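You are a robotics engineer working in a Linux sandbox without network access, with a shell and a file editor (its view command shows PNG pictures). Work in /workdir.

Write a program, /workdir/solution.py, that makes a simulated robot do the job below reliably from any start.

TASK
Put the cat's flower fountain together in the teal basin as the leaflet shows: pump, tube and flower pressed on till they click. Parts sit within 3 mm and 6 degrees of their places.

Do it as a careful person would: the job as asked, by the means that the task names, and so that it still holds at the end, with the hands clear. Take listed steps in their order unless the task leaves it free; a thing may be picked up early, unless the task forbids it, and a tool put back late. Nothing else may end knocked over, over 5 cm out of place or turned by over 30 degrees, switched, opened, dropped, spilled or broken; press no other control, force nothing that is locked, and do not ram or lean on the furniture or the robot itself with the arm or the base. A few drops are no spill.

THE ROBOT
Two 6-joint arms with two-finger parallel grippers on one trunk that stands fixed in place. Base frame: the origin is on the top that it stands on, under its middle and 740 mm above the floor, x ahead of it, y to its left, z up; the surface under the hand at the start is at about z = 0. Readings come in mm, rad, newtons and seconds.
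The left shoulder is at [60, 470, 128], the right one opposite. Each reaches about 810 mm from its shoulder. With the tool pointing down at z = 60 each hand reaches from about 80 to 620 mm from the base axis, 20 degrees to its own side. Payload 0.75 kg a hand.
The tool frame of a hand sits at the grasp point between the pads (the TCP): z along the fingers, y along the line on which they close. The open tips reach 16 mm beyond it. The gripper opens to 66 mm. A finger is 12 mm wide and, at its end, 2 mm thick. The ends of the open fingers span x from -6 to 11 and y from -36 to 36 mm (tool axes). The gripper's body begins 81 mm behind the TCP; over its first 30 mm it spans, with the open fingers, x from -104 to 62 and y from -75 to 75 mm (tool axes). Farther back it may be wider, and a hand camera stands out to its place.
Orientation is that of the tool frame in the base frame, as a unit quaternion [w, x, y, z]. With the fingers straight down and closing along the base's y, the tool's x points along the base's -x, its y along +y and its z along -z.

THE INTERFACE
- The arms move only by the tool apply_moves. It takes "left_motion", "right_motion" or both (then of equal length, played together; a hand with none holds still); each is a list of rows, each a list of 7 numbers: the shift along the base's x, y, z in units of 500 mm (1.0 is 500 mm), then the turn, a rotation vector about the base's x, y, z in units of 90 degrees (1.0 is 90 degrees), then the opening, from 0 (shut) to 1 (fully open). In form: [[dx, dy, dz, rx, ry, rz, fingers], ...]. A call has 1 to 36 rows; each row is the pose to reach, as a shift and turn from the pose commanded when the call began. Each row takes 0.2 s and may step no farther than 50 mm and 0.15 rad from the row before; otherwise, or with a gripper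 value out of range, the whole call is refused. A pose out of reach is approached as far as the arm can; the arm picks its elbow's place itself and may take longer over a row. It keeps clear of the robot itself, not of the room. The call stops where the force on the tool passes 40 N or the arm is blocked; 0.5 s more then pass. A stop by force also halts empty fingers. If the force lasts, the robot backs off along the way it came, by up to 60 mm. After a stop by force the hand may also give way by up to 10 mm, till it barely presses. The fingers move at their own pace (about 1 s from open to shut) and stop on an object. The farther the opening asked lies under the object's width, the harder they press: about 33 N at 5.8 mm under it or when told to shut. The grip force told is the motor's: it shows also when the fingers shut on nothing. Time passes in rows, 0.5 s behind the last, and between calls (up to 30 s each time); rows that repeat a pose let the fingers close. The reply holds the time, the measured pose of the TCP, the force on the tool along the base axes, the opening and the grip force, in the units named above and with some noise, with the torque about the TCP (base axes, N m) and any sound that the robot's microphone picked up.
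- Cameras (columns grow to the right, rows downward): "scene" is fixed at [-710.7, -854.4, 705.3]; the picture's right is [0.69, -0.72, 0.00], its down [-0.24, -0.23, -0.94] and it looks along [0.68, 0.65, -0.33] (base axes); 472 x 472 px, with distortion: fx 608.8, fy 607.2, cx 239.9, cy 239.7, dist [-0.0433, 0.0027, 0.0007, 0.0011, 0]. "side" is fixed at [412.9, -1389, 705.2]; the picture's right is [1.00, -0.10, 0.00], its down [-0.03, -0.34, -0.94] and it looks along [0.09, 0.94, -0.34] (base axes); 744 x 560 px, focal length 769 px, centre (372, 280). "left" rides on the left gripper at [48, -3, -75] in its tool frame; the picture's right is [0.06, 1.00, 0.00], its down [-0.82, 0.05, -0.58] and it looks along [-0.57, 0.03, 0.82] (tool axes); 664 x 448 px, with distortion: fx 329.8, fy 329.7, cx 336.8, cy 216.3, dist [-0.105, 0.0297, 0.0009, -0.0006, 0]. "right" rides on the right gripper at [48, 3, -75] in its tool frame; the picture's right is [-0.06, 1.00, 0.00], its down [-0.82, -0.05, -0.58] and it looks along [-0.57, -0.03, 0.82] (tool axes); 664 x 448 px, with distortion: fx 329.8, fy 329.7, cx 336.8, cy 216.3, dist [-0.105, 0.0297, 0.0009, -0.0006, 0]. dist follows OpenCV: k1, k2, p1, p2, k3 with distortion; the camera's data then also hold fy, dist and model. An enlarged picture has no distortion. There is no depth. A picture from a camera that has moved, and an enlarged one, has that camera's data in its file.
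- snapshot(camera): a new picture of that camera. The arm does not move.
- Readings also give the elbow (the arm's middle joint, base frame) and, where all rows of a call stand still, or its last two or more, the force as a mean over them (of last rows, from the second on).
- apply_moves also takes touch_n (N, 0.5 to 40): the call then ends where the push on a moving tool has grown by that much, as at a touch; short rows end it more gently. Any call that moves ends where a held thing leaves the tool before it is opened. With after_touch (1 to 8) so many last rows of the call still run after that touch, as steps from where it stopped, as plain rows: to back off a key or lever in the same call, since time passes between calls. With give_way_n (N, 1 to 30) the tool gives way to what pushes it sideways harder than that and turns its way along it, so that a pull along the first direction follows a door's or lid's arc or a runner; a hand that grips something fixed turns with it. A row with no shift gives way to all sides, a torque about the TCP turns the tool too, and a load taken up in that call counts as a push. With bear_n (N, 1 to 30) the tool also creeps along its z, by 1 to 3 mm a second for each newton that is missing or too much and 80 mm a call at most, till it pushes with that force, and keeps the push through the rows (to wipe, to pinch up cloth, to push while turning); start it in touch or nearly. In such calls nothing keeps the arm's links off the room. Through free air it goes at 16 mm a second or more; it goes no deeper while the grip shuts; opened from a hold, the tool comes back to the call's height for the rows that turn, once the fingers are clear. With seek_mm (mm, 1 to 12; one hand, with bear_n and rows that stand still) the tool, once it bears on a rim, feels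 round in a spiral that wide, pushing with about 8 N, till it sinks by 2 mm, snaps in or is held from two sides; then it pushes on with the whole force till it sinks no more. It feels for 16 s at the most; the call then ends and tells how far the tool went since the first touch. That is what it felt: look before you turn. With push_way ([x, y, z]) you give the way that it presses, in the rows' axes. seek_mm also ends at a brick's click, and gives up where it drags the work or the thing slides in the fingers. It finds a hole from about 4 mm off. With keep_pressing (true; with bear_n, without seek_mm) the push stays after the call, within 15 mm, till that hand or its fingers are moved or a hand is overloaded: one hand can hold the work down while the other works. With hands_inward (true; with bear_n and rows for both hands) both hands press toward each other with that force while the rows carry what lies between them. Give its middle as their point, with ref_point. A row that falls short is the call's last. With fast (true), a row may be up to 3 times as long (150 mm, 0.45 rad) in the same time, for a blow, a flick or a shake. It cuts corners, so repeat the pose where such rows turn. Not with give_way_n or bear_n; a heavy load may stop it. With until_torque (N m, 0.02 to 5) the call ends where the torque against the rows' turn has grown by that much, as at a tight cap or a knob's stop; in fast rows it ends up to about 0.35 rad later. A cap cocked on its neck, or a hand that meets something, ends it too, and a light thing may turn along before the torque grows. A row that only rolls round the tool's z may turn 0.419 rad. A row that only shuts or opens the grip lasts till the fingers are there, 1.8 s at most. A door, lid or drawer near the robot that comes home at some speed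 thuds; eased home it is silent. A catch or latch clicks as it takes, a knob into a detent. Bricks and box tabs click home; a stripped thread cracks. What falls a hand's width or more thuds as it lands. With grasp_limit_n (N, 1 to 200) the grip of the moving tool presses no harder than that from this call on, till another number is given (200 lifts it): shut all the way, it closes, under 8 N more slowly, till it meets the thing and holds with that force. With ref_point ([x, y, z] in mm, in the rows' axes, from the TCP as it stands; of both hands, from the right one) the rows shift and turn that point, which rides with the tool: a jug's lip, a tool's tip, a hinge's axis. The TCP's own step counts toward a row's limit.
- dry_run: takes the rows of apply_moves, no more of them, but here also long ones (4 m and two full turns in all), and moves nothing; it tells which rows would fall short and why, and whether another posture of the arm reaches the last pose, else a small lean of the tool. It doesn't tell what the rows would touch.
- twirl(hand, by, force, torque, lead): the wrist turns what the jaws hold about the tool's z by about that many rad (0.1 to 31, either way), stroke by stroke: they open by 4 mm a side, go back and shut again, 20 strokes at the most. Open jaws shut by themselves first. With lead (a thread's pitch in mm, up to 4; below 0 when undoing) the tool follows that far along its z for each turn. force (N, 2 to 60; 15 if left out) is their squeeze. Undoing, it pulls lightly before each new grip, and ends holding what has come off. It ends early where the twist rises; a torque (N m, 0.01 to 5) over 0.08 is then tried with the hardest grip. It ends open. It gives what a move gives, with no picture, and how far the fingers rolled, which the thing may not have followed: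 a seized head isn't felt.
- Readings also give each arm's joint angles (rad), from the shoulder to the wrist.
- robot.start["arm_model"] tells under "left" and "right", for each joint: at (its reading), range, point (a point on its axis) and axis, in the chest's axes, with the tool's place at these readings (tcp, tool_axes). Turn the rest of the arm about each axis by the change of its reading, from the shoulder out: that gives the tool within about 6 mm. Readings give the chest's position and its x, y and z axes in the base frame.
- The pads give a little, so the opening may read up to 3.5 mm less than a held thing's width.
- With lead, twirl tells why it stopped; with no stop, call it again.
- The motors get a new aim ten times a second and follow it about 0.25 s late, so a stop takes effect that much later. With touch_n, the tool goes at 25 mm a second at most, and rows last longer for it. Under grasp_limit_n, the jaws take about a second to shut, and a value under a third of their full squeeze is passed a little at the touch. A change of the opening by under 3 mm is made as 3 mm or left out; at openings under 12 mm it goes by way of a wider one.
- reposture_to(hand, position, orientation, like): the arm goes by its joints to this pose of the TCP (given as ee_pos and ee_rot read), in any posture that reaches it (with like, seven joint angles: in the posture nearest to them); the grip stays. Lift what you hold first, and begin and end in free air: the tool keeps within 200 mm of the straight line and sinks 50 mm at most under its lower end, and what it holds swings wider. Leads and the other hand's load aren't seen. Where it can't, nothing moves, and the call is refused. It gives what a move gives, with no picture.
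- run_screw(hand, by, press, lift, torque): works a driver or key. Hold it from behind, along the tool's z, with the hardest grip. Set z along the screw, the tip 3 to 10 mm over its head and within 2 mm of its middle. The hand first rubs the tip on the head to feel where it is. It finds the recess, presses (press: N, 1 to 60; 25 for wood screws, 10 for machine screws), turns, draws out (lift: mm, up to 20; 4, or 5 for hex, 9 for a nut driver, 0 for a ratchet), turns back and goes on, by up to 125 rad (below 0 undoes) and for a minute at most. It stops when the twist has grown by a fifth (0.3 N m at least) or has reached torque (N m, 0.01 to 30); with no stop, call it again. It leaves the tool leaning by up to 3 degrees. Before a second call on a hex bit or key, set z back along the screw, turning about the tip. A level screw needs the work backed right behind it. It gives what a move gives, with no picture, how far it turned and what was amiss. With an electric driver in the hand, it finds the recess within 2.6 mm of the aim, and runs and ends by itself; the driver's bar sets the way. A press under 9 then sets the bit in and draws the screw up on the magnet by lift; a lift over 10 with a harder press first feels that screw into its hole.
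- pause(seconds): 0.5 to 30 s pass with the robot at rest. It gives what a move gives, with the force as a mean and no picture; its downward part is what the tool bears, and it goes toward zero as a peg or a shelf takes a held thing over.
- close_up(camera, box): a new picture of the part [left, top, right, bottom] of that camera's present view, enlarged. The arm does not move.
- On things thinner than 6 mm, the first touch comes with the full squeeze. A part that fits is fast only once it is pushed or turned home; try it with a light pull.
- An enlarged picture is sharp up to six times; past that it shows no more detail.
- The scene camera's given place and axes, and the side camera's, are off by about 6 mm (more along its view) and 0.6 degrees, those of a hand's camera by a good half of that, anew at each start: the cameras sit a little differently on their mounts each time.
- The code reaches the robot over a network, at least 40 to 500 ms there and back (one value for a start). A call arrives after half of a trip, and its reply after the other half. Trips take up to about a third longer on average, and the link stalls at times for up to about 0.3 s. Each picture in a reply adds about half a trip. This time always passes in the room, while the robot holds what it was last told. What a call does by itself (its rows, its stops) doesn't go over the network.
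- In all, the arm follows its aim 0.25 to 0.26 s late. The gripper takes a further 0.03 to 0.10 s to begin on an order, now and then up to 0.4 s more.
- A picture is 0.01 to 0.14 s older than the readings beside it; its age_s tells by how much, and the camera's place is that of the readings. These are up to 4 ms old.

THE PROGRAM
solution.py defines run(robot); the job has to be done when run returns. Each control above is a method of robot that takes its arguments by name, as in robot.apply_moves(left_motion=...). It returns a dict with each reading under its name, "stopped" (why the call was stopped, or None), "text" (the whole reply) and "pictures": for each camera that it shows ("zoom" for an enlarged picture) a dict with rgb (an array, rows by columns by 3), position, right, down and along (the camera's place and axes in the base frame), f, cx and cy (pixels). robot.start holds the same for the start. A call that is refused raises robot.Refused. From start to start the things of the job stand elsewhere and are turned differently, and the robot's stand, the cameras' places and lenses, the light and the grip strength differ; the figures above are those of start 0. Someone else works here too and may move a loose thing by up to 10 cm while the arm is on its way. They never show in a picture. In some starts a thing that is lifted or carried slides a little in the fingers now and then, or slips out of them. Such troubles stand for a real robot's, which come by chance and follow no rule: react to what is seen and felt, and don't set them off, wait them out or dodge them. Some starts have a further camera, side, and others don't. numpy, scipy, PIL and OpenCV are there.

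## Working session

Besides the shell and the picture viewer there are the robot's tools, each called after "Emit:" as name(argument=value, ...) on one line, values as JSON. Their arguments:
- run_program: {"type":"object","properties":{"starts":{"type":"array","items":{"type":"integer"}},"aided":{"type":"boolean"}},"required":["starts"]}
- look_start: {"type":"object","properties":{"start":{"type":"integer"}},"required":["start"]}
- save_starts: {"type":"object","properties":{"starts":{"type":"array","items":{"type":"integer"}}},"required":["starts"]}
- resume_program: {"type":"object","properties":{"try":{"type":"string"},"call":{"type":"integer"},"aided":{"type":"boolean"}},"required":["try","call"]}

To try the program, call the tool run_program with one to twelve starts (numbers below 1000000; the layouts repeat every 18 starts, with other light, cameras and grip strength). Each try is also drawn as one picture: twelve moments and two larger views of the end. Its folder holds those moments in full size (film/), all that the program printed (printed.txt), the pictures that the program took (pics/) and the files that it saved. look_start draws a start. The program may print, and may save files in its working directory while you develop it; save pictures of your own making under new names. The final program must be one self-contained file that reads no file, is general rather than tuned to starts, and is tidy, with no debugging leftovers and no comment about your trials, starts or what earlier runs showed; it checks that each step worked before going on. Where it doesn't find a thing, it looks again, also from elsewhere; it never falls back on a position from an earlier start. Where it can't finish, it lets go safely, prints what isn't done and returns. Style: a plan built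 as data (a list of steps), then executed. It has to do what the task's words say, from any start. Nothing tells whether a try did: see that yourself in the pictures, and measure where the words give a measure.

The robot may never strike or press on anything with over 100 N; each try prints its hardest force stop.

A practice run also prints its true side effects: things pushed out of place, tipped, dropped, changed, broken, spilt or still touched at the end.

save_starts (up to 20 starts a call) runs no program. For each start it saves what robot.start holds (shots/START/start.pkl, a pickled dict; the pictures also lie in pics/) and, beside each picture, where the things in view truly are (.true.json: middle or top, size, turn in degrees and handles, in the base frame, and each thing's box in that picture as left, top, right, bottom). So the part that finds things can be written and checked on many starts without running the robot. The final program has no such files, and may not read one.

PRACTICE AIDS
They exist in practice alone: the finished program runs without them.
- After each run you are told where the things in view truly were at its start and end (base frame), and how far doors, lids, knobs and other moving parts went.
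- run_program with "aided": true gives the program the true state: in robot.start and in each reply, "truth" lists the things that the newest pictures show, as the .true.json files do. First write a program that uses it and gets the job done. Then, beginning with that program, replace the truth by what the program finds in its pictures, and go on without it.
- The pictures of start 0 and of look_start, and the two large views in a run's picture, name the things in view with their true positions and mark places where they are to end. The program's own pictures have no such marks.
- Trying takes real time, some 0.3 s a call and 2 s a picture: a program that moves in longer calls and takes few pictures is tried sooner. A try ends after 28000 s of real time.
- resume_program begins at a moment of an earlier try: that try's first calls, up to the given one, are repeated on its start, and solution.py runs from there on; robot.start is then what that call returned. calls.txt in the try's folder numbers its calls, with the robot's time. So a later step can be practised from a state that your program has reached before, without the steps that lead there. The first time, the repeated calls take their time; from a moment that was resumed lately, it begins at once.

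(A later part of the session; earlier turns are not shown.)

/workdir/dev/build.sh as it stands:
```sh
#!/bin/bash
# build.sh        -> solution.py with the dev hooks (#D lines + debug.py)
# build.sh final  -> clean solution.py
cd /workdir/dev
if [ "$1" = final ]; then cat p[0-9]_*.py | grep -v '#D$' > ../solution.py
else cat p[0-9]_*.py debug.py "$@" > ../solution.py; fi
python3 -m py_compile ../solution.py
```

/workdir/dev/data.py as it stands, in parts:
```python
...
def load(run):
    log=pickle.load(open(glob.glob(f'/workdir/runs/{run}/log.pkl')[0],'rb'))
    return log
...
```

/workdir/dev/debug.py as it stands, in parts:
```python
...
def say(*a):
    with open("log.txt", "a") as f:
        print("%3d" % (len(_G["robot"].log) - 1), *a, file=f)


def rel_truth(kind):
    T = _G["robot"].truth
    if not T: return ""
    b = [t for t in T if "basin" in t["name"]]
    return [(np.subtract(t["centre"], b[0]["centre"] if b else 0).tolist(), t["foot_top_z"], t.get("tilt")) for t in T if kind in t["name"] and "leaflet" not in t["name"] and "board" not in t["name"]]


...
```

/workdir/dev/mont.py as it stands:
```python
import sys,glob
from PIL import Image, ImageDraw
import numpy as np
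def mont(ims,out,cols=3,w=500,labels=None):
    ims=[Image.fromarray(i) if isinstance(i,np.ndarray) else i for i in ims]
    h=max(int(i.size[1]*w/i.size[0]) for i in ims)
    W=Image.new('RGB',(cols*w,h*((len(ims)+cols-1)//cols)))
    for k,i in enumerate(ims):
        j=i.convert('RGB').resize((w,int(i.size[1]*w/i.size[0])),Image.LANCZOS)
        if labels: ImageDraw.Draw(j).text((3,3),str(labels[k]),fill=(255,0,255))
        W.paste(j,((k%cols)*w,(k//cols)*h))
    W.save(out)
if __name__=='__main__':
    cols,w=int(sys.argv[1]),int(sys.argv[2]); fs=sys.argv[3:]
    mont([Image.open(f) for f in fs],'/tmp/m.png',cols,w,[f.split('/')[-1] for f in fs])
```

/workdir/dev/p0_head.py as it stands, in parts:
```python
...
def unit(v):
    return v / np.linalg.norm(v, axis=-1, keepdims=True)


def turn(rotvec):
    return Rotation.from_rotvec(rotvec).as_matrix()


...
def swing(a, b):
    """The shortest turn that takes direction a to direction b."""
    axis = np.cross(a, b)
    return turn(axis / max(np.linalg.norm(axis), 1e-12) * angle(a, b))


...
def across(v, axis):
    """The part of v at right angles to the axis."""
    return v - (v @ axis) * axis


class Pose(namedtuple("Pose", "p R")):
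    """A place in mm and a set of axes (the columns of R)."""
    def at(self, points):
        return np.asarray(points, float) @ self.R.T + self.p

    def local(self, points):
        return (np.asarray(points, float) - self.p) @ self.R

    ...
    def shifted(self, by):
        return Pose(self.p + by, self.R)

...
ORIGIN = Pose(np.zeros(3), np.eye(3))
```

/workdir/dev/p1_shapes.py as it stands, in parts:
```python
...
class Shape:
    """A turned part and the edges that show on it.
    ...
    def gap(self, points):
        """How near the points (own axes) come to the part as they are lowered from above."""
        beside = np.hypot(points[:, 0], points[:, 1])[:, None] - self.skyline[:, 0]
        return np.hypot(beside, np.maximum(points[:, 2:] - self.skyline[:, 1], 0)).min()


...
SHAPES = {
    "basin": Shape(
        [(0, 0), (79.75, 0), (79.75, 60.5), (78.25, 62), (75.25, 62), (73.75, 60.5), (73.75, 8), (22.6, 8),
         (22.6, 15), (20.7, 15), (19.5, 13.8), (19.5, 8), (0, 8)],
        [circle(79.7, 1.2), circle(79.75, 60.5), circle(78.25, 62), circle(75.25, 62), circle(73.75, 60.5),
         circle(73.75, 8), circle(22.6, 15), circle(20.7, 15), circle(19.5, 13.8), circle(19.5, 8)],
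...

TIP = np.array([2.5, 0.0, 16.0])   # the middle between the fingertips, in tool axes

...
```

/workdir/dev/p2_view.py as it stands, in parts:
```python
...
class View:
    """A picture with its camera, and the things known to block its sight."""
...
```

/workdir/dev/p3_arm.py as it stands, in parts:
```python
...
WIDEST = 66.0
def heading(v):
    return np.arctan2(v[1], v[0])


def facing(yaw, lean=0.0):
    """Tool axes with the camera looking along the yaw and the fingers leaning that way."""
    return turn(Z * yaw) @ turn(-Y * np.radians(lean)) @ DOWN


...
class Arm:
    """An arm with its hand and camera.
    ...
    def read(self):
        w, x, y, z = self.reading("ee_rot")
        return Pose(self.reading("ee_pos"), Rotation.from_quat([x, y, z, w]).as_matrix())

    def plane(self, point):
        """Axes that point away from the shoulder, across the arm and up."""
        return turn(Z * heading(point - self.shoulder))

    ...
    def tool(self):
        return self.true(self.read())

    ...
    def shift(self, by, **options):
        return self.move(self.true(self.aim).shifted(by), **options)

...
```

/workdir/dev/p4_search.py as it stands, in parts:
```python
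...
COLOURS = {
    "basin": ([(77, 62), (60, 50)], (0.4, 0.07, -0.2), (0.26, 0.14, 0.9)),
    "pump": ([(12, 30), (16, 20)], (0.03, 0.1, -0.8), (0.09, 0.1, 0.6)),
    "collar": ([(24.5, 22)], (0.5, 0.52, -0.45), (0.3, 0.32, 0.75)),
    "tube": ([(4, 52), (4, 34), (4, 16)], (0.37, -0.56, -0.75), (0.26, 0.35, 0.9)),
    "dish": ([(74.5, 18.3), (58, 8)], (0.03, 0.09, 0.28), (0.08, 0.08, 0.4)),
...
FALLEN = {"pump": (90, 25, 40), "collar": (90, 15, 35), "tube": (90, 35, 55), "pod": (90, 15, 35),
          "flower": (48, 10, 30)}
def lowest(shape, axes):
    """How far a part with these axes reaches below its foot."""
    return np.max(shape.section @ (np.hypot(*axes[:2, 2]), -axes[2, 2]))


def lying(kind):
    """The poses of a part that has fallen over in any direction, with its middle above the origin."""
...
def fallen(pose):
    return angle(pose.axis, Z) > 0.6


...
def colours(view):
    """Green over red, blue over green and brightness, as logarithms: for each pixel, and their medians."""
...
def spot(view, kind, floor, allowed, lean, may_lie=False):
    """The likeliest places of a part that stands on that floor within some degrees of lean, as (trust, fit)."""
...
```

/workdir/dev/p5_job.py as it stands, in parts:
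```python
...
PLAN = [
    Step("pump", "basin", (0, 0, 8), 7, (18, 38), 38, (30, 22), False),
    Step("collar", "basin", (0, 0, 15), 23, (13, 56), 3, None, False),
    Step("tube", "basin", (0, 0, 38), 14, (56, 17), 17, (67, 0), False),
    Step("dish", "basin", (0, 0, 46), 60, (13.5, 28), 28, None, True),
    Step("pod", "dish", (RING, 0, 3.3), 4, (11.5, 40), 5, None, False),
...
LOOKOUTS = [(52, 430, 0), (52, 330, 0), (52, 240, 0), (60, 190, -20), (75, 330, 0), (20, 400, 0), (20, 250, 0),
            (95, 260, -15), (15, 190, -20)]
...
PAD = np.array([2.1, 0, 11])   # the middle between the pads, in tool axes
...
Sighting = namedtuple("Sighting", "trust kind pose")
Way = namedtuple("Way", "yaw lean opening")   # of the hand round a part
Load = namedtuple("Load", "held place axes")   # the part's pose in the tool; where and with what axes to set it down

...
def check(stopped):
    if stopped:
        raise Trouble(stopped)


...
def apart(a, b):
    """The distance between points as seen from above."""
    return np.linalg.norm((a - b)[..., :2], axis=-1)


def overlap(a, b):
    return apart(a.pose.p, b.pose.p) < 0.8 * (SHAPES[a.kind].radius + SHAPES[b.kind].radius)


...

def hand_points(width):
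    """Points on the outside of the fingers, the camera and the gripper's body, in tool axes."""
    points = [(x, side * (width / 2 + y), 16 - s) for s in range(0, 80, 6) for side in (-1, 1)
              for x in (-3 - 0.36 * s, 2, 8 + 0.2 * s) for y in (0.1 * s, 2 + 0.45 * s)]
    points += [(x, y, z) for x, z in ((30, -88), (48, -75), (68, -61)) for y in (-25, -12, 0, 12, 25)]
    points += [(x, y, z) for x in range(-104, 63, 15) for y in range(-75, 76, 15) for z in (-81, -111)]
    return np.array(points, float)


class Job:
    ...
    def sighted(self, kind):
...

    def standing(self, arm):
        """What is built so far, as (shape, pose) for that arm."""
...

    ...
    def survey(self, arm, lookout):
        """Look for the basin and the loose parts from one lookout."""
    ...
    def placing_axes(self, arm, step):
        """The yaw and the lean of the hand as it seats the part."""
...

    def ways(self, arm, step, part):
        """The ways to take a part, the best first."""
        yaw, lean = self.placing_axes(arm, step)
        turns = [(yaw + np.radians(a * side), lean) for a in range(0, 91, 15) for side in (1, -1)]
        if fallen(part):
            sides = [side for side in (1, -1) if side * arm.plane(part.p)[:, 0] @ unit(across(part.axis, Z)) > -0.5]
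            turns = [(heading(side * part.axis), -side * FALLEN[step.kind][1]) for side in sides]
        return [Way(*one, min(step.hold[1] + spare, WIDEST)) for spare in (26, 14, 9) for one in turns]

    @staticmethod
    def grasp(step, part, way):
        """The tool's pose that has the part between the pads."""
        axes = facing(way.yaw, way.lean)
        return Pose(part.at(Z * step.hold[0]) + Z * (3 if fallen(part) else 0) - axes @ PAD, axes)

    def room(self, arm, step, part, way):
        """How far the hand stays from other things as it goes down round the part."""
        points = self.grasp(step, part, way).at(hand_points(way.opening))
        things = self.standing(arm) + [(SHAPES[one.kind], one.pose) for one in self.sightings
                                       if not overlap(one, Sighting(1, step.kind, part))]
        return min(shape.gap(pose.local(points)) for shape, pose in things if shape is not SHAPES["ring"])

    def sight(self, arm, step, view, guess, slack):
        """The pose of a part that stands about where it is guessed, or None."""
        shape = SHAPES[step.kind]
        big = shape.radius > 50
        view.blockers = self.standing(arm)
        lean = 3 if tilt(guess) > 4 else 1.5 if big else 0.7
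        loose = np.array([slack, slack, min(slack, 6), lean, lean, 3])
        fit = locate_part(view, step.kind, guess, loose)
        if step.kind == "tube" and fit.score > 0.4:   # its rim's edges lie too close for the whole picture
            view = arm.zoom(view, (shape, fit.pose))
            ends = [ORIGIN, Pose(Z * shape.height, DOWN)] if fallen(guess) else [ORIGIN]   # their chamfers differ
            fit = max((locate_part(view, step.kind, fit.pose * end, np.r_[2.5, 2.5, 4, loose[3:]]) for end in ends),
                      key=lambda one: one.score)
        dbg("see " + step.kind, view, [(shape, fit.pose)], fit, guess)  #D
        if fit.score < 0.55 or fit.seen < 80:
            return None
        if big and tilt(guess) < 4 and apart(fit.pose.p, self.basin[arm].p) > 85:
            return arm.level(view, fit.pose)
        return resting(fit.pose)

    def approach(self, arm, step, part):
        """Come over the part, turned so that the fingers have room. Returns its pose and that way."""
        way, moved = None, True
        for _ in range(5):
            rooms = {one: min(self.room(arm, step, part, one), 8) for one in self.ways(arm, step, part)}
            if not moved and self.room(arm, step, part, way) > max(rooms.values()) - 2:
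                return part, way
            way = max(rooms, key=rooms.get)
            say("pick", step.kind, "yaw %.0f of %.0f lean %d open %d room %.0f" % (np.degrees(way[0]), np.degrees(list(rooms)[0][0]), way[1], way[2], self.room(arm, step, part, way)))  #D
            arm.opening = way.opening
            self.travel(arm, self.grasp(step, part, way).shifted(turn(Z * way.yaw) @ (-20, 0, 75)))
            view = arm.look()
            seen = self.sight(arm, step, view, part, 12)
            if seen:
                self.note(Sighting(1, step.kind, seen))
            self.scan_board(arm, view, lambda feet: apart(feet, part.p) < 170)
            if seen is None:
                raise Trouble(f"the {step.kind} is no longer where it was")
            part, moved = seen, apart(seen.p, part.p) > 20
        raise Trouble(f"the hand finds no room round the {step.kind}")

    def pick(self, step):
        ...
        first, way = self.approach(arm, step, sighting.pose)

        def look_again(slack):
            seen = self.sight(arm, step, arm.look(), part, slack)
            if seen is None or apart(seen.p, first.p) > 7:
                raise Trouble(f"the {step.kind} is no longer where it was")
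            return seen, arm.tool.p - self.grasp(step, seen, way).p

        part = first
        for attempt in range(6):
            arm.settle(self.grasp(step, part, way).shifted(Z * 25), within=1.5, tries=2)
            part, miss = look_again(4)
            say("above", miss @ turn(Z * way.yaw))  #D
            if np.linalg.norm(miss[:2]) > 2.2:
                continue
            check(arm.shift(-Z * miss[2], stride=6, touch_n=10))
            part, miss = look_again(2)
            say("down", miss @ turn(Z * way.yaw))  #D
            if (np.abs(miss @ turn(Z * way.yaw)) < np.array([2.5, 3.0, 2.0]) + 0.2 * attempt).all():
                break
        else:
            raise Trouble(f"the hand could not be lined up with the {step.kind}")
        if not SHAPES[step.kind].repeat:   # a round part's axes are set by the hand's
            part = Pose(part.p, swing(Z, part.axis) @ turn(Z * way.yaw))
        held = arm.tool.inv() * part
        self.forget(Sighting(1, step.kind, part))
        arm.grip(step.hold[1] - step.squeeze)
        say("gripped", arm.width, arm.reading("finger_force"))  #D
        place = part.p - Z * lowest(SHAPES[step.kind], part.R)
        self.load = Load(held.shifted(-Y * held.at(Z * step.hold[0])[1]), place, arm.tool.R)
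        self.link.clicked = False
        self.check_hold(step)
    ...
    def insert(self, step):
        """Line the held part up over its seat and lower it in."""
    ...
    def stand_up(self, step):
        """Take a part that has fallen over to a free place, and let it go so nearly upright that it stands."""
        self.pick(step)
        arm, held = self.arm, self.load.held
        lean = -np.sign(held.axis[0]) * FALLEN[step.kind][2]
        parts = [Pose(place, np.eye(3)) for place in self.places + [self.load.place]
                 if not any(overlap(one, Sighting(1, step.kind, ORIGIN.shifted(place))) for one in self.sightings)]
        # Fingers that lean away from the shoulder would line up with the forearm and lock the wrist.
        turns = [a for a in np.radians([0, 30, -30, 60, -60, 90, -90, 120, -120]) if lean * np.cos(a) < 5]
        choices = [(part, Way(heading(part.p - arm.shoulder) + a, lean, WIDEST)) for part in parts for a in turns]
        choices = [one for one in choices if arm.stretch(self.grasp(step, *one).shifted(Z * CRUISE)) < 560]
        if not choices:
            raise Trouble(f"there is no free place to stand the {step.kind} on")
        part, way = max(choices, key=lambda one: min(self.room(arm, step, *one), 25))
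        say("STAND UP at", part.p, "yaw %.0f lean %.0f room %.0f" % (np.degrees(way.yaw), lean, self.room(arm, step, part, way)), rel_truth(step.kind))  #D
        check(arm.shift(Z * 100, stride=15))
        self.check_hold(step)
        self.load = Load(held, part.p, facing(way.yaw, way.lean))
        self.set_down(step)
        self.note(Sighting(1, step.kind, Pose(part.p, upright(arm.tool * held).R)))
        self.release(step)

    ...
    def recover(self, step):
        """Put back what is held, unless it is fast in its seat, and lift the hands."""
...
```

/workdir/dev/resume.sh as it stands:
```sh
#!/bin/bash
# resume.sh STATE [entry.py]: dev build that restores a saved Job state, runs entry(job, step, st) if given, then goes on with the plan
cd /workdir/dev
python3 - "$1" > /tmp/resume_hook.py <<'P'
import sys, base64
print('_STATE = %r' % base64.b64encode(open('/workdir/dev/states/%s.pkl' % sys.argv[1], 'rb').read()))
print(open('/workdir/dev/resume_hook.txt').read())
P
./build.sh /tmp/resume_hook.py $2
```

```bash
cd /workdir/dev; cat d8.py
```

```text
import sys
from data import *
mode=sys.argv[1]; part=int(sys.argv[2]); step=int(sys.argv[3])
if mode=='old': exec(open('old_p4_020.txt').read())
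R=pickle.load(open('colours.pkl','rb'))
rng=np.random.default_rng(part)
out=[]
for i,r in list(enumerate(R))[part::step]:
    pic=dict(r['pic'])
    if mode=='odd':
        g=np.exp(rng.normal(0,0.07,3)+rng.uniform(-0.4,0.15)); gam=np.exp(rng.uniform(-.2,.2))
        pic['rgb']=np.clip(255*(np.asarray(pic['rgb'])[:,:,:3]/255.*g)**gam+rng.normal(0,2,(448,664,3)),0,255).astype(np.uint8)
    v=View(pic,Pose(*r['camera'])); v.covered=np.unpackbits(r['covered'])[:v.covered.size].reshape(v.covered.shape)
    if mode!='old': v.tint=colours(v)[1][:2]
    for kind in COLOURS:
        allowed=(lambda f:True) if kind=='basin' else (lambda f:(apart(f,r['basin'])>85))
        found=spot(v,kind,r['floor'],allowed,4 if kind=='basin' else 1.5)
        true=[p for p in r['parts'] if p[0]==kind]
        for p in true:
            out.append(('true',kind,i,max([t for t,f in found if apart(f.pose.p,p[1])<8],default=0),p[2],p[3]))
        for t,f in found:
            if t>0.45 and not any(apart(f.pose.p,p[1])<8 for p in true):
                o=[p[0] for p in r['parts'] if apart(f.pose.p,p[1])<25]
                out.append(('false',kind,i,t,o,f.pose.p))
pickle.dump(out,open(f'/tmp/spot_{mode}_{part}.pkl','wb'))
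```

Emit:
resume_program(try="025_start102", call=101, aided=true)

```text
start 102: the program ran to its end; ended at 962 s after 236 calls; force stops 3, the hardest at 47 N; side effects: cf riser on the floor; picture: runs/030_start102/film.png
truly, at the start (base frame, mm): fountain basin middle [271.0, -13.0, 39.0], turned -88.0 degrees; foam collar middle [273.0, 132.0, 19.0], turned -88.0 degrees; filter dish middle [361.0, 263.0, 18.0], turned -88.0 degrees; charcoal pod middle [201.0, -137.0, 15.0], turned -88.0 degrees; charcoal pod middle [280.0, -155.0, 15.0], turned -88.0 degrees; drinking disc middle [381.0, -281.0, 21.0], turned -88.0 degrees; fountain pump middle [193.0, 107.0, 30.0], turned -88.0 degrees; riser tube middle [201.0, 180.0, 42.0], turned -88.0 degrees; flower spout middle [216.0, -227.0, 24.0], turned -88.0 degrees; flower fountain board middle [313.0, -11.0, 12.0], turned -88.0 degrees; green t-shirt middle [361.0, -502.0, 32.0], its own corners (two of the hem, then the upper outer ends) [[365.0, -581.0, 1.0], [357.0, -509.0, 1.0], [459.0, -453.0, 1.0], [284.0, -557.0, 1.0]], the middle of its top edge [383.0, -418.0, 5.0], 20% lying open; flower fountain leaflet middle [659.0, 361.0, 133.0], turned -90.0 degrees
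truly, at the end (base frame, mm): fountain basin middle [283.0, -29.0, 39.0], turned -94.0 degrees; foam collar middle [427.0, 171.0, 36.0], turned 7.0 degrees; filter dish middle [361.0, 262.0, 18.0], turned -88.0 degrees; charcoal pod middle [202.0, -138.0, 15.0], turned -88.0 degrees; charcoal pod middle [280.0, -155.0, 15.0], turned -88.0 degrees; drinking disc middle [381.0, -282.0, 21.0], turned -88.0 degrees; fountain pump middle [229.0, 102.0, 27.0], turned -76.0 degrees; riser tube middle [-212.0, 147.0, -731.0], turned -87.0 degrees; flower spout middle [157.0, -235.0, 20.0], turned -27.0 degrees; green t-shirt middle [361.0, -502.0, 32.0], its own corners (two of the hem, then the upper outer ends) [[365.0, -581.0, 1.0], [357.0, -509.0, 1.0], [459.0, -453.0, 1.0], [284.0, -557.0, 1.0]], the middle of its top edge [383.0, -418.0, 5.0], 20% lying open; flower fountain leaflet middle [659.0, 361.0, 133.0], turned -90.0 degrees; flower fountain board middle [313.0, -12.0, 12.0], turned -88.0 degrees
At the pump: stopped in row 3 (left hand): the force on the tool changed by as much as was asked; the commanded pose now lies on the row's line, as far along as the tool got
At the pump: stopped in row 3 (left hand): the force on the tool passed its limit at 46 N (the readings are from after the stop); the commanded pose is now the measured one
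At the pump: stopped in row 3 (left hand): the force on the tool changed by as much as was asked; the commanded pose now lies on the row's line, as far along as the tool got
At the pump: stopped in row 3 (left hand): the force on the tool changed by as much as was asked; the commanded pose now lies on the row's line, as far along as the tool got
At the pump: stopped in row 3 (left hand): the force on the tool changed by as much as was asked; the commanded pose now lies on the row's line, as far along as the tool got
At the pump: stopped in row 3 (left hand): the force on the tool changed by as much as was asked; the commanded pose now lies on the row's line, as far along as the tool got
At the pump: the pump is no longer where it was
At the pump: the pump is no longer where it was
At the pump: the pump is no longer where it was
At the pump: the pump is no longer where it was
Not done: pump, collar, tube, dish, pod, pod, disc, flower
```

```bash
cd /workdir/dev; python3 - <<'E'
s=open('p5_job.py').read()
a='''            way = max(rooms, key=rooms.get)
'''
assert s.count(a)==1
s=s.replace(a,a+'''            if fallen(part) and rooms[way] < 1:
                break
''')
open('p5_job.py','w').write(s)
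E
cat > f7.py <<'E'
import sys
from data import *
R=pickle.load(open('colours.pkl','rb')); new=COLOURS['flower']; old=(new[0],(-0.02, -0.48, 0.12), (0.14, 0.32, 0.45))
res={}
for i,r in enumerate(R):
  for name,c in (('old',old),('new',new)):
    COLOURS['flower']=c
    v=View(r['pic'],Pose(*r['camera'])); v.covered=np.unpackbits(r['covered'])[:v.covered.size].reshape(v.covered.shape); v.tint=colours(v)[1][:2]
    found=spot(v,'flower',r['floor'],lambda f:(apart(f,r['basin'])>85),1.5)
    true=[p for p in r['parts'] if p[0]=='flower']
    for p in true: res.setdefault(name+' true',[]).append(max([t for t,f in found if apart(f.pose.p,p[1])<8],default=0))
    for t,f in found:
        if not any(apart(f.pose.p,p[1])<8 for p in true): res.setdefault(name+' false',[]).append(t)
for k,t in sorted(res.items()): t=np.array(t); print(k,len(t),'>.45',(t>.45).sum(),'>.6',(t>.6).sum(),'median %.2f max %.2f'%(np.median(t),t.max()))
E
(python3 f7.py > /tmp/f7.txt 2>&1 &) ; ./resume.sh 021_start134_318; tail -4 ../runs/021_start134/printed.txt | cut -c1-200; grep -n "^31[5-9] " ../runs/021_start134/log.txt | cut -c1-160
```

```text
At the flower: stopped in row 9 (right hand): the held thing left the tool; the commanded pose is now the measured one
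At the flower: the flower was not found
At the flower: the flower was not found
Not done: flower
222:316   [133] see flower score 0.72 seen 444 moved [0.1 0.1 0.4] turned [ 0.1 -0.4  0.0] 
223:316 down [1.4 0.2 0.5]
224:317 gripped 20.6 27.5
225:318 STOPPED stopped in row 9 (right hand): the held thing left the tool; the commanded pose is now the measured one
226:318 TROUBLE flower stopped in row 9 (right hand): the held thing left the tool; the commanded pose is now the measured one 
```

Emit:
resume_program(try="021_start134", call=318)

```text
start 134: the program ran to its end; ended at 941 s after 224 calls; force stops 0; side effects: none; picture: runs/031_start134/film.png
truly, at the start (base frame, mm): fountain basin middle [265.0, -25.0, 39.0], turned -90.0 degrees; foam collar middle [272.0, 120.0, 19.0], turned -90.0 degrees; filter dish middle [366.0, 247.0, 18.0], turned -90.0 degrees; charcoal pod middle [190.0, -147.0, 15.0], turned -90.0 degrees; charcoal pod middle [268.0, -167.0, 15.0], turned -90.0 degrees; drinking disc middle [364.0, -297.0, 21.0], turned -90.0 degrees; fountain pump middle [191.0, 97.0, 30.0], turned -90.0 degrees; riser tube middle [202.0, 170.0, 42.0], turned -90.0 degrees; flower spout middle [201.0, -237.0, 24.0], turned -90.0 degrees; flower fountain board middle [307.0, -25.0, 12.0], turned -90.0 degrees; green t-shirt middle [361.0, -502.0, 32.0], its own corners (two of the hem, then the upper outer ends) [[365.0, -581.0, 1.0], [357.0, -509.0, 1.0], [459.0, -453.0, 1.0], [284.0, -557.0, 1.0]], the middle of its top edge [383.0, -418.0, 5.0], 20% lying open; flower fountain leaflet middle [666.0, 364.0, 133.0], turned -91.0 degrees
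truly, at the end (base frame, mm): fountain basin middle [265.0, -25.0, 39.0], turned -90.0 degrees; foam collar middle [265.0, -25.0, 34.0], turned -91.0 degrees; filter dish middle [265.0, -25.0, 64.0], turned -92.0 degrees; charcoal pod middle [266.0, 19.0, 64.0], turned -91.0 degrees; charcoal pod middle [263.0, -69.0, 64.0], turned -92.0 degrees; drinking disc middle [264.0, -25.0, 86.0], turned -93.0 degrees; fountain pump middle [265.0, -25.0, 38.0], turned -96.0 degrees; riser tube middle [265.0, -25.0, 80.0], turned -82.0 degrees; flower spout middle [102.0, -344.0, 20.0], turned -126.0 degrees; green t-shirt middle [361.0, -502.0, 32.0], its own corners (two of the hem, then the upper outer ends) [[365.0, -581.0, 1.0], [357.0, -509.0, 1.0], [459.0, -453.0, 1.0], [284.0, -557.0, 1.0]], the middle of its top edge [383.0, -418.0, 5.0], 20% lying open; flower fountain leaflet middle [666.0, 364.0, 133.0], turned -91.0 degrees; flower fountain board middle [307.0, -25.0, 12.0], turned -90.0 degrees
At the flower: the flower was not found
At the flower: the hand could not be lined up with the flower
At the flower: the hand could not be lined up with the flower
At the flower: the hand could not be lined up with the flower
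At the flower: the hand could not be lined up with the flower
At the flower: the hand could not be lined up with the flower
Not done: flower
```

```bash
cd /workdir/runs/031_start134; cat /tmp/f7.txt; grep -v "stack score" log.txt | cut -c1-150 | head -42; python3 - <<'E'
import pickle,numpy as np
np.set_printoptions(precision=2,suppress=True,linewidth=200)
log=pickle.load(open('log.pkl','rb'))
k=[int(l.split()[0]) for l in open('log.txt') if 'pick flower' in l][0]
for i in range(k,k+12):
    n,kw,r=log[i]
    if n=='apply_moves': print(i,r['right_ee_pos'],r['right_joint angles'],r['text'][:230].replace('\n',' ') if 'short' in r['text'] or 'reach' in r['text'] else '')
E
```

```text
new false 516 >.45 12 >.6 10 median 0.08 max 0.88
new true 44 >.45 42 >.6 42 median 0.83 max 0.90
old false 515 >.45 10 >.6 10 median 0.07 max 0.88
old true 44 >.45 43 >.6 42 median 0.83 max 0.90
  0 RESUME drift [array([-0.1,  0.1,  0.0]), array([ 0.0, -0.2,  0.1])] [66.1, 0.0] stopped in row 9 (right hand): the held thing left the tool; the c
 71 TROUBLE flower the flower was not found 
109   [31] spot flower score 0.75 seen 551 moved [ 0.2  0.2 -2.0] turned [ 0.6 -0.7 -0.4] trust 0.75 at [  93.0 -337.0    5.0]
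109 pick flower yaw 133 of 133 lean 10 open 48 room 199
112   [32] see flower score 0.70 seen 554 moved [0.2 3.5 1.4] turned [-0.4 -0.1 -0.1] 
115   [33] see flower score 0.72 seen 611 moved [-0.1 -0.1  0.3] turned [-0.2 -0.0  0.0] 
115 above [-16.3   1.8  65.7]
118   [34] see flower score 0.71 seen 610 moved [ 0.1 -0.0 -0.1] turned [-0.0 -0.1 -0.1] 
118 above [-16.2   2.0  65.6]
121   [35] see flower score 0.70 seen 609 moved [-0.1  0.0  0.0] turned [-0.1  0.1  0.2] 
121 above [-16.2   2.2  65.0]
124   [36] see flower score 0.71 seen 604 moved [-0.0 -0.1  0.1] turned [ 0.0 -0.0 -0.0] 
124 above [-16.1   2.3  64.7]
127   [37] see flower score 0.70 seen 608 moved [0.0 0.0 0.0] turned [-0.0 -0.0 -0.0] 
127 above [-16.2   2.5  64.6]
130   [38] see flower score 0.70 seen 609 moved [ 0.1 -0.0 -0.0] turned [ 0.1 -0.0 -0.0] 
130 above [-16.1   2.4  64.5]
130 TROUBLE flower the hand could not be lined up with the flower 
132 pick flower yaw 133 of 133 lean 10 open 48 room 197
134   [39] see flower score 0.71 seen 582 moved [-0.2  0.1 -0.2] turned [-0.2 -0.1  0.1] 
137   [40] see flower score 0.71 seen 603 moved [ 0.0 -0.2  0.5] turned [ 0.1  0.1 -0.1] 
137 above [-13.9   3.1  64.9]
140   [41] see flower score 0.71 seen 596 moved [ 0.0  0.0 -0.1] turned [-0.0 -0.1 -0.0] 
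140 above [-13.9   3.1  64.9]
143   [42] see flower score 0.72 seen 604 moved [-0.1  0.1  0.0] turned [ 0.1  0.0 -0.1] 
143 above [-13.9   3.3  64.7]
146   [43] see flower score 0.72 seen 603 moved [ 0.4 -0.0  0.1] turned [ 0.1 -0.1 -0.1] 
146 above [-13.6   3.7  64.4]
149   [44] see flower score 0.72 seen 603 moved [-0.0  0.1 -0.0] turned [-0.1  0.0 -0.0] 
149 above [-13.6   4.0  64.0]
152   [45] see flower score 0.71 seen 598 moved [-0.1 -0.1  0.0] turned [-0.0  0.1  0.1] 
152 above [-13.6   4.2  63.9]
152 TROUBLE flower the hand could not be lined up with the flower 
154 pick flower yaw 134 of 134 lean 10 open 48 room 197
156   [46] see flower score 0.72 seen 573 moved [-0.2 -0.1  0.0] turned [-0.1  0.0  0.1] 
159   [47] see flower score 0.72 seen 601 moved [ 0.4 -0.1  0.7] turned [ 0.4 -0.0 -0.3] 
159 above [-12.5   4.3  65.7]
162   [48] see flower score 0.71 seen 600 moved [-0.1 -0.1 -0.1] turned [-0.2  0.1  0.2] 
162 above [-12.5   4.5  65.6]
165   [49] see flower score 0.72 seen 604 moved [ 0.1  0.1 -0.0] turned [ 0.1 -0.1 -0.1] 
165 above [-12.3   5.0  65.5]
168   [50] see flower score 0.72 seen 602 moved [ 0.1  0.2 -0.1] turned [-0.1  0.0 -0.0] 
110 [120.6, -364.1, 173.7] [0.74, -0.852, 0.0, 2.424, 0.187, 1.557, -1.592] 
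111 [120.6, -364.2, 115.4] [0.737, -0.827, 0.0, 2.611, 0.194, 1.346, -1.641] 
113 [115.4, -359.7, 104.0] [0.798, -0.819, 0.0, 2.648, 0.195, 1.288, -1.59] time_s: 785.7 left_ee_pos: [316.9, 371.9, 233.6] left_ee_rot: [0.009, 0.18, 0.984, 0.005] left_contact_force: [-0.7, -0.4, 0.2] left_torque: [-0.01, -0.02, 0.01] left_width: 66.1 left_finger_force: 0.1 left_joint angles: [0.374, -
114 [115.4, -359.7, 103.7] [0.798, -0.819, 0.0, 2.648, 0.195, 1.286, -1.588] time_s: 786.5 left_ee_pos: [316.9, 371.9, 233.5] left_ee_rot: [0.009, 0.18, 0.984, 0.005] left_contact_force: [0.3, 0.8, 0.1] left_torque: [0.01, -0.01, -0.04] left_width: 66.1 left_finger_force: 0.1 left_joint angles: [0.374, -0.
116 [115.3, -359.7, 103.6] [0.798, -0.819, 0.0, 2.649, 0.195, 1.286, -1.588] time_s: 787.6 left_ee_pos: [316.9, 371.9, 233.5] left_ee_rot: [0.008, 0.18, 0.984, 0.005] left_contact_force: [0.0, 0.8, 0.4] left_torque: [-0.03, -0.03, 0.04] left_width: 66.1 left_finger_force: 0.0 left_joint angles: [0.374, -0.
117 [115.2, -359.8, 103.5] [0.798, -0.819, 0.0, 2.649, 0.195, 1.286, -1.588] time_s: 788.4 left_ee_pos: [317.0, 371.9, 233.5] left_ee_rot: [0.008, 0.18, 0.984, 0.005] left_contact_force: [-0.4, -0.2, 0.5] left_torque: [-0.02, -0.01, 0.0] left_width: 66.1 left_finger_force: 0.1 left_joint angles: [0.374, -0
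119 [115.1, -359.9, 103.1] [0.798, -0.819, 0.0, 2.649, 0.195, 1.286, -1.588] time_s: 789.5 left_ee_pos: [317.0, 371.9, 233.5] left_ee_rot: [0.008, 0.18, 0.984, 0.005] left_contact_force: [-0.2, -0.1, 0.8] left_torque: [0.02, 0.01, -0.01] left_width: 66.1 left_finger_force: 0.0 left_joint angles: [0.374, -0
120 [115.0, -359.9, 103.0] [0.798, -0.819, 0.0, 2.649, 0.195, 1.286, -1.588] time_s: 790.3 left_ee_pos: [317.0, 371.9, 233.5] left_ee_rot: [0.008, 0.18, 0.984, 0.005] left_contact_force: [-0.1, -0.1, -0.3] left_torque: [-0.01, 0.0, 0.0] left_width: 66.1 left_finger_force: 0.0 left_joint angles: [0.374, -0.
```

```bash
cd /workdir/runs/031_start134; python3 - <<'E'
import pickle,numpy as np
log=pickle.load(open('log.pkl','rb'))
for i in (111,113,114):
    t=log[i][2]['text']; print(i,[l for l in t.split('\n') if not l.startswith(('left_','right_','chest','time'))], [k for k in log[i][2] if not k.startswith(('left_','right_'))])
E
python3 ../../dev/mont.py 2 664 d031* d034*
```

```text
111 ["right joints allow a turn about the tool's z of: [4.712, -1.396]"] ['stopped', 'text', 'time_s', "right joints allow a turn about the tool's z of", 'chest position', 'chest axes', 'pictures']
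113 ["right hand out of reach, approached as far as the arm can: row 1 (row 1: the arm would meet the robot's body; short by 6.0 mm and 0.0 rad)", "right joints allow a turn about the tool's z of: [1.396, 0.0]"] ['stopped', 'text', 'time_s', 'right hand out of reach, approached as far as the arm can', "right joints allow a turn about the tool's z of", 'chest position', 'chest axes', 'pictures']
114 ["right hand out of reach, approached as far as the arm can: row 1 (row 1: the arm would meet the robot's body; short by 15.0 mm and 0.0 rad)", "right joints allow a turn about the tool's z of: [1.396, 0.0]"] ['stopped', 'text', 'time_s', 'right hand out of reach, approached as far as the arm can', "right joints allow a turn about the tool's z of", 'chest position', 'chest axes', 'pictures']
```

View /tmp/m.png

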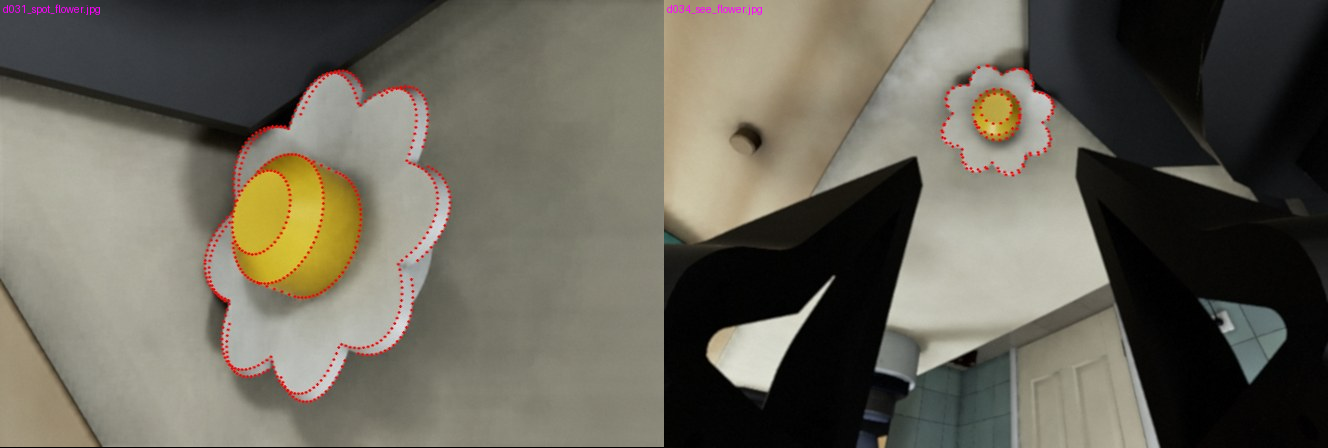

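```bash
cd /workdir/dev; python3 - <<'E'
def sub(s,a,b,n=1):
    assert s.count(a)==n,(a,s.count(a))
    return s.replace(a,b)
s=open('p1_shapes.py').read()
s=sub(s,'''TIP = np.array''','''PEDESTAL = Shape([(0, 0), (100, 0), (100, 18), (55, 18), (55, 220), (0, 220)], [], [])   # an arm's, with its shoulder
TIP = np.array''')
open('p1_shapes.py','w').write(s)
s=open('p5_job.py').read()
s=sub(s,'''Way = namedtuple("Way", "yaw lean opening")   # of the hand round a part
''','''# frame: ahead of the hand, along its closing line and back up its way down; lean: of the fingers, ahead.
Way = namedtuple("Way", "frame lean opening")
''')
old=s[s.index("    def ways(self"):s.index("    def sight(self")]
s=sub(s,old,'''    def ways(self, arm, step, part):
        """The ways to take a part, the best first."""
        openings = [min(step.hold[1] + spare, WIDEST) for spare in (26, 14, 9)]
        if not fallen(part):
            yaw, lean = self.placing_axes(arm, step)
            return [Way(turn(Z * (yaw + a)), lean, opening) for opening in openings for a in fan(90, 15)]
        outward = arm.plane(part.p)[:, 0] @ unit(across(part.axis, Z))
        ways = [Way(turn(part.axis * roll) @ turn(Z * heading(side * part.axis)), -side * FALLEN[step.kind][1], opening)
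                for roll in fan(45, 15) for opening in openings for side in (1, -1) if side * outward > -0.5]
        floor = part.p[2] - lowest(SHAPES[step.kind], part.R)
        return [way for way in ways if self.grasp(step, part, way).at(hand_points(way.opening))[:, 2].min() > floor + 2]

    @staticmethod
    def grasp(step, part, way):
        """The tool's pose that has the part between the pads."""
        axes = way.frame @ facing(0, way.lean)
        return Pose(part.at(Z * step.hold[0]) + way.frame[:, 2] * (3 if fallen(part) else 0) - axes @ PAD, axes)

    def room(self, arm, step, part, way):
        """How far the hand stays from other things as it goes down round the part."""
        points = self.grasp(step, part, way).at(hand_points(way.opening))
        things = [*self.standing(arm), (PEDESTAL, ORIGIN.shifted(across(arm.shoulder, Z)))]
        things += [(SHAPES[one.kind], one.pose) for one in self.sightings
                   if not overlap(one, Sighting(1, step.kind, part))]
        return min(shape.gap(pose.local(points)) for shape, pose in things if shape is not SHAPES["ring"])

''')
s=sub(s,'''def hand_points(width):''','''def fan(most, stride):
    """Angles from none out to that many degrees either way."""
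    return np.radians(sorted(range(most, -most - 1, -stride), key=abs))


def hand_points(width):''')
old=s[s.index("            rooms = {one: min("):s.index("            arm.opening = way.opening")]
s=sub(s,old,'''            ways = self.ways(arm, step, part)
            rooms = [min(self.room(arm, step, part, one), 8) for one in ways]
            if not moved and self.room(arm, step, part, way) > max(rooms) - 2:
                return part, way
            if fallen(part) and max(rooms) < 1:
                break
            way = ways[np.argmax(rooms)]
            say("pick", step.kind, "yaw %.0f of %.0f roll %.0f lean %d open %d room %.0f" % (np.degrees(heading(way[0][:, 0])), np.degrees(heading(ways[0][0][:, 0])), np.degrees(np.arcsin(way[0][2, 1])), way[1], way[2], self.room(arm, step, part, way)))  #D
''')
s=sub(s,"shifted(turn(Z * way.yaw) @ (-20, 0, 75))","shifted(way.frame @ (-20, 0, 75))")
s=sub(s,"return seen, arm.tool.p - self.grasp(step, seen, way).p","return seen, (arm.tool.p - self.grasp(step, seen, way).p) @ way.frame")
s=sub(s,"        part = first\n","        part, up = first, way.frame[:, 2]\n")
s=sub(s,"self.grasp(step, part, way).shifted(Z * 25)","self.grasp(step, part, way).shifted(up * 25)")
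s=sub(s,"miss @ turn(Z * way.yaw))  #D","miss)  #D",2)
s=sub(s,"check(arm.shift(-Z * miss[2], stride=6, touch_n=10))","check(arm.shift(-up * miss[2], stride=6, touch_n=10))")
s=sub(s,"np.abs(miss @ turn(Z * way.yaw))","np.abs(miss)")
s=sub(s,"swing(Z, part.axis) @ turn(Z * way.yaw))","swing(up, part.axis) @ way.frame)")
s=sub(s,'''        turns = [a for a in np.radians([0, 30, -30, 60, -60, 90, -90, 120, -120]) if lean * np.cos(a) < 5]
        choices = [(part, Way(heading(part.p - arm.shoulder) + a, lean, WIDEST)) for part in parts for a in turns]
''','''        turns = [turn(Z * a) for a in fan(120, 30) if lean * np.cos(a) < 5]
        choices = [(part, Way(arm.plane(part.p) @ aside, lean, WIDEST)) for part in parts for aside in turns]
''')
s=sub(s,"np.degrees(way.yaw), lean,","np.degrees(heading(way.frame[:, 0])), lean,")
s=sub(s,"Load(held, part.p, facing(way.yaw, way.lean))","Load(held, part.p, self.grasp(step, part, way).R)")
open('p5_job.py','w').write(s)
E
cat > e_lost2.py <<'E'


def entry(job, step, st):
    job.lost = set(FALLEN)
    job.recover(step)
    job.survey(job.arms[1], LOOKOUTS[3])
    job.survey(job.arms[1], LOOKOUTS[-1])
E
./resume.sh 021_start134_318 e_lost2.py; python3 - <<'E'
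import sys; sys.path.insert(0,'/workdir/dev')
from data import *
print(np.degrees(fan(90,15)))
st=pickle.load(open('/workdir/dev/states/021_start134_318.pkl','rb'))
class A: pass
for kind,c,h,side,basin in (('flower',(95,-340),-47,-1,(265,-25)),('pump',(224,85),-108,1,(271,-13)),('pump',(217,135),-29,1,(251,9)),('tube',(151,182),-57,1,(251,9))):
    job=Job.__new__(Job); arm=Arm.__new__(Arm); arm.shoulder=np.array([60,470.*side,128]); job.built=[('basin',ORIGIN)]; job.basin={arm:ORIGIN.shifted(np.r_[basin,8.])}; job.sightings=[]
    step=[s for s in PLAN if s.kind==kind][0]
    part=Pose(np.r_[c,8. if kind!='flower' else 0],turn(Z*np.radians(h)))*lying(kind)[0]
    print(kind,['%d/%d/%d:%.0f'%(np.degrees(np.arcsin(w.frame[2,1])),w.lean,w.opening,job.room(arm,step,part,w)) for w in job.ways(arm,step,part)])
E
```

```text
[  0.  15. -15.  30. -30.  45. -45.  60. -60.  75. -75.  90. -90.]
flower ['0/10/48:0', '0/10/36:0', '0/10/31:0', '-11/10/48:0', '-11/10/36:0', '-11/10/31:0', '11/10/48:0', '11/10/36:0', '11/10/31:0', '-21/10/48:0', '-21/10/36:0', '-21/10/31:0', '21/10/48:4', '21/10/36:4', '21/10/31:4', '-31/10/48:0', '-31/10/36:0', '-31/10/31:0', '31/10/48:20', '31/10/36:20', '31/10/31:20']
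pump ['0/-25/64:0', '0/-25/52:0', '0/-25/47:0', '15/-25/64:0', '15/-25/52:0', '15/-25/47:0', '-15/-25/64:0', '-15/-25/52:0', '-15/-25/47:0', '30/-25/47:0', '-30/-25/47:0']
pump ['0/-25/64:0', '0/-25/52:0', '0/-25/47:0', '14/-25/64:0', '14/-25/52:0', '14/-25/47:0', '-14/-25/64:1', '-14/-25/52:1', '-14/-25/47:1', '30/-25/47:0', '-29/-25/47:13']
tube ['0/-35/43:0', '0/-35/31:0', '0/-35/26:0']
```

Emit:
resume_program(try="021_start134", call=318)

```text
start 134: the program ran to its end; ended at 563 s after 38 calls; force stops 0; side effects: none; picture: runs/032_start134/film.png
truly, at the start (base frame, mm): fountain basin middle [265.0, -25.0, 39.0], turned -90.0 degrees; foam collar middle [272.0, 120.0, 19.0], turned -90.0 degrees; filter dish middle [366.0, 247.0, 18.0], turned -90.0 degrees; charcoal pod middle [190.0, -147.0, 15.0], turned -90.0 degrees; charcoal pod middle [268.0, -167.0, 15.0], turned -90.0 degrees; drinking disc middle [364.0, -297.0, 21.0], turned -90.0 degrees; fountain pump middle [191.0, 97.0, 30.0], turned -90.0 degrees; riser tube middle [202.0, 170.0, 42.0], turned -90.0 degrees; flower spout middle [201.0, -237.0, 24.0], turned -90.0 degrees; flower fountain board middle [307.0, -25.0, 12.0], turned -90.0 degrees; green t-shirt middle [361.0, -502.0, 32.0], its own corners (two of the hem, then the upper outer ends) [[365.0, -581.0, 1.0], [357.0, -509.0, 1.0], [459.0, -453.0, 1.0], [284.0, -557.0, 1.0]], the middle of its top edge [383.0, -418.0, 5.0], 20% lying open; flower fountain leaflet middle [666.0, 364.0, 133.0], turned -91.0 degrees
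truly, at the end (base frame, mm): fountain basin middle [265.0, -25.0, 39.0], turned -90.0 degrees; filter dish middle [265.0, -25.0, 64.0], turned -92.0 degrees; drinking disc middle [264.0, -24.0, 86.0], turned -93.0 degrees; riser tube middle [265.0, -25.0, 80.0], turned -82.0 degrees; flower spout middle [265.0, -25.0, 119.0], turned -77.0 degrees; green t-shirt middle [361.0, -502.0, 32.0], its own corners (two of the hem, then the upper outer ends) [[365.0, -581.0, 1.0], [357.0, -509.0, 1.0], [459.0, -453.0, 1.0], [284.0, -557.0, 1.0]], the middle of its top edge [383.0, -418.0, 5.0], 20% lying open; flower fountain leaflet middle [666.0, 364.0, 133.0], turned -91.0 degrees; flower fountain board middle [307.0, -25.0, 12.0], turned -90.0 degrees
The fountain is put together.
```

```bash
cd /workdir/dev; grep -v "stack score\|part score\|press" ../runs/032_start134/log.txt | cut -c1-140 | head -24
cat > e_stand.py <<'E'


def entry(job, step, st):
    job.lost = set(FALLEN) - {"pod"}
    for arm in job.arms:
        for lookout in LOOKOUTS[:4]:
            job.survey(arm, lookout)
    for kind in ("tube", "collar", "pump", "flower"):
        step = next(s for s in PLAN if s.kind == kind)
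        for attempt in range(2):
            try:
                if not job.sighted(kind) or not fallen(job.sighted(kind)[0].pose):
                    say("RESULT", kind, "no fallen sighting", rel_truth(kind)); break
                job.stand_up(step)
                job.survey(job.arm, LOOKOUTS[2])
                say("RESULT", kind, "stood", rel_truth(kind)); break
            except Trouble as t:
                say("RESULT", kind, "trouble", t, rel_truth(kind))
                job.recover(step)
    return "stop"
E
./resume.sh 025_start100_86 e_stand.py
```

```text
  0 RESUME drift [array([-0.1,  0.1,  0.0]), array([ 0.3,  0.3, 17.6])] [66.1, 20.6] None
  1 SOUND heard thud
  4   [2] spot flower score 0.90 seen 628 moved [-0.1 -0.6  0.3] turned [-0.9  0.0 -0.1] trust 0.90 at [ 204.0 -237.0    4.0]
  7 pick flower yaw 65 of 65 roll 0 lean 12 open 48 room 85
 10   [4] see flower score 0.76 seen 582 moved [-2.5  2.7  3.3] turned [ 0.6 -0.0 -0.2] 
 13   [5] see flower score 0.75 seen 605 moved [-0.0 -0.1  0.8] turned [ 0.3  0.0 -0.0] 
 13 above [-1.3 -1.1 25.5]
 15   [6] see flower score 0.75 seen 453 moved [0.5 0.9 0.1] turned [ 0.0 -0.3  0.0] 
 15 down [-0.2 -0.4  0.8]
 16 gripped 20.6 26.5
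 24 over [-0.2 -0.1  5.3] tilt 0.5 
 25 lower 2 [0.5 0.0 1.4] tilt [-0.4  0.4  0.0] F [-0.9 -0.2  1.7] w 20.6
 26 lower 0 [1.1 0.3 0.6] tilt [-0.4  0.1 -0.0] F [-0.7 -0.9  3.0] w 20.6
 31 SOUND heard snap
 36   [14] inspect score 0.85 seen 603 moved [ 0.3  0.3 -1.2] turned [-0.1 -0.7  0.1] near 0.85 wide 0.85
 36 colour 0.98
 36 CONFIRM flower (array([ 0.3,  0.3, -1.2]), 'tilt 0.7') 
```

Emit:
resume_program(try="025_start100", call=86, aided=true)

```text
start 100: the program ran to its end; ended at 434 s after 79 calls; force stops 0; side effects: none; picture: runs/033_start100/film.png
truly, at the start (base frame, mm): fountain basin middle [251.0, 9.0, 39.0], turned -84.0 degrees; foam collar middle [244.0, 154.0, 19.0], turned -84.0 degrees; filter dish middle [325.0, 289.0, 18.0], turned -84.0 degrees; charcoal pod middle [190.0, -120.0, 15.0], turned -84.0 degrees; charcoal pod middle [269.0, -132.0, 15.0], turned -84.0 degrees; drinking disc middle [377.0, -252.0, 21.0], turned -84.0 degrees; fountain pump middle [166.0, 123.0, 30.0], turned -84.0 degrees; riser tube middle [170.0, 197.0, 42.0], turned -84.0 degrees; flower spout middle [209.0, -208.0, 24.0], turned -84.0 degrees; flower fountain board middle [293.0, 13.0, 12.0], turned -84.0 degrees; flower fountain leaflet middle [630.0, 361.0, 133.0], turned -85.0 degrees; green t-shirt middle [361.0, -502.0, 32.0], its own corners (two of the hem, then the upper outer ends) [[365.0, -581.0, 1.0], [357.0, -509.0, 1.0], [459.0, -453.0, 1.0], [284.0, -557.0, 1.0]], the middle of its top edge [383.0, -418.0, 5.0], 20% lying open
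truly, at the end (base frame, mm): fountain basin middle [251.0, 9.0, 39.0], turned -84.0 degrees; foam collar middle [261.0, 157.0, 19.0], turned -82.0 degrees; filter dish middle [325.0, 289.0, 18.0], turned -84.0 degrees; charcoal pod middle [190.0, -120.0, 15.0], turned -84.0 degrees; charcoal pod middle [269.0, -132.0, 15.0], turned -84.0 degrees; drinking disc middle [377.0, -252.0, 21.0], turned -84.0 degrees; fountain pump middle [217.0, 135.0, 27.0], turned -116.0 degrees; riser tube middle [151.0, 182.0, 17.0], turned 36.0 degrees; flower spout middle [154.0, -248.0, 16.0], turned 179.0 degrees; flower fountain leaflet middle [630.0, 361.0, 133.0], turned -85.0 degrees; green t-shirt middle [361.0, -502.0, 32.0], its own corners (two of the hem, then the upper outer ends) [[365.0, -581.0, 1.0], [357.0, -509.0, 1.0], [459.0, -453.0, 1.0], [284.0, -557.0, 1.0]], the middle of its top edge [383.0, -418.0, 5.0], 20% lying open; flower fountain board middle [293.0, 13.0, 12.0], turned -84.0 degrees
truly, parts that move: fold-out airer turns from 0 (shut) to 90 (open) degrees: 0 at the start, 0 to 0 on the way, 0 at the end
```

```bash
cd /workdir/dev; grep "RESULT\|pick \|STAND\|set down\|STOPPED\|gripped\|down \[" ../runs/033_start100/log.txt | cut -c1-150; ./resume.sh 025_start102_101 e_stand.py
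```

```text
 48 RESULT tube trouble the hand finds no room round the tube [([-100.0, 173.0, -22.0], [5.0, 28.0], 90)]
 48 RESULT tube no fallen sighting [([-100.0, 173.0, -22.0], [5.0, 28.0], 90)]
 48 RESULT collar no fallen sighting [([10.0, 148.0, -20.0], [8.0, 30.0], 0)]
 48 pick pump yaw 76 of 76 roll 0 lean -25 open 64 room 83
 52 RESULT pump trouble the pump is no longer where it was [([-34.0, 126.0, -12.0], [4.0, 50.0], 90)]
 54 RESULT pump no fallen sighting [([-34.0, 126.0, -12.0], [4.0, 50.0], 90)]
 54 pick flower yaw 67 of 67 roll 0 lean 10 open 48 room 80
 62 down [-1.0 -1.7 -0.9]
 63 gripped 20.5 32.9
 63 STAND UP at [ 162.8 -255.6   -2.2] yaw 64 lean -30 room 29 [([-100.0, -270.0, -19.0], [-18.0, 58.0], 48)]
 69 STOPPED stopped in row 8 (right hand): the force on the tool changed by as much as was asked; the commanded pose now lies on the row's line, as fa
 69 set down [ 0.3 -1.5  5.7] tilt [ 0.2 -0.4  0.6] F [ 1.3 -0.0 -1.0] w 20.5
 79 RESULT flower stood [([-97.0, -257.0, -23.0], [0.0, 32.0], 0)]
```

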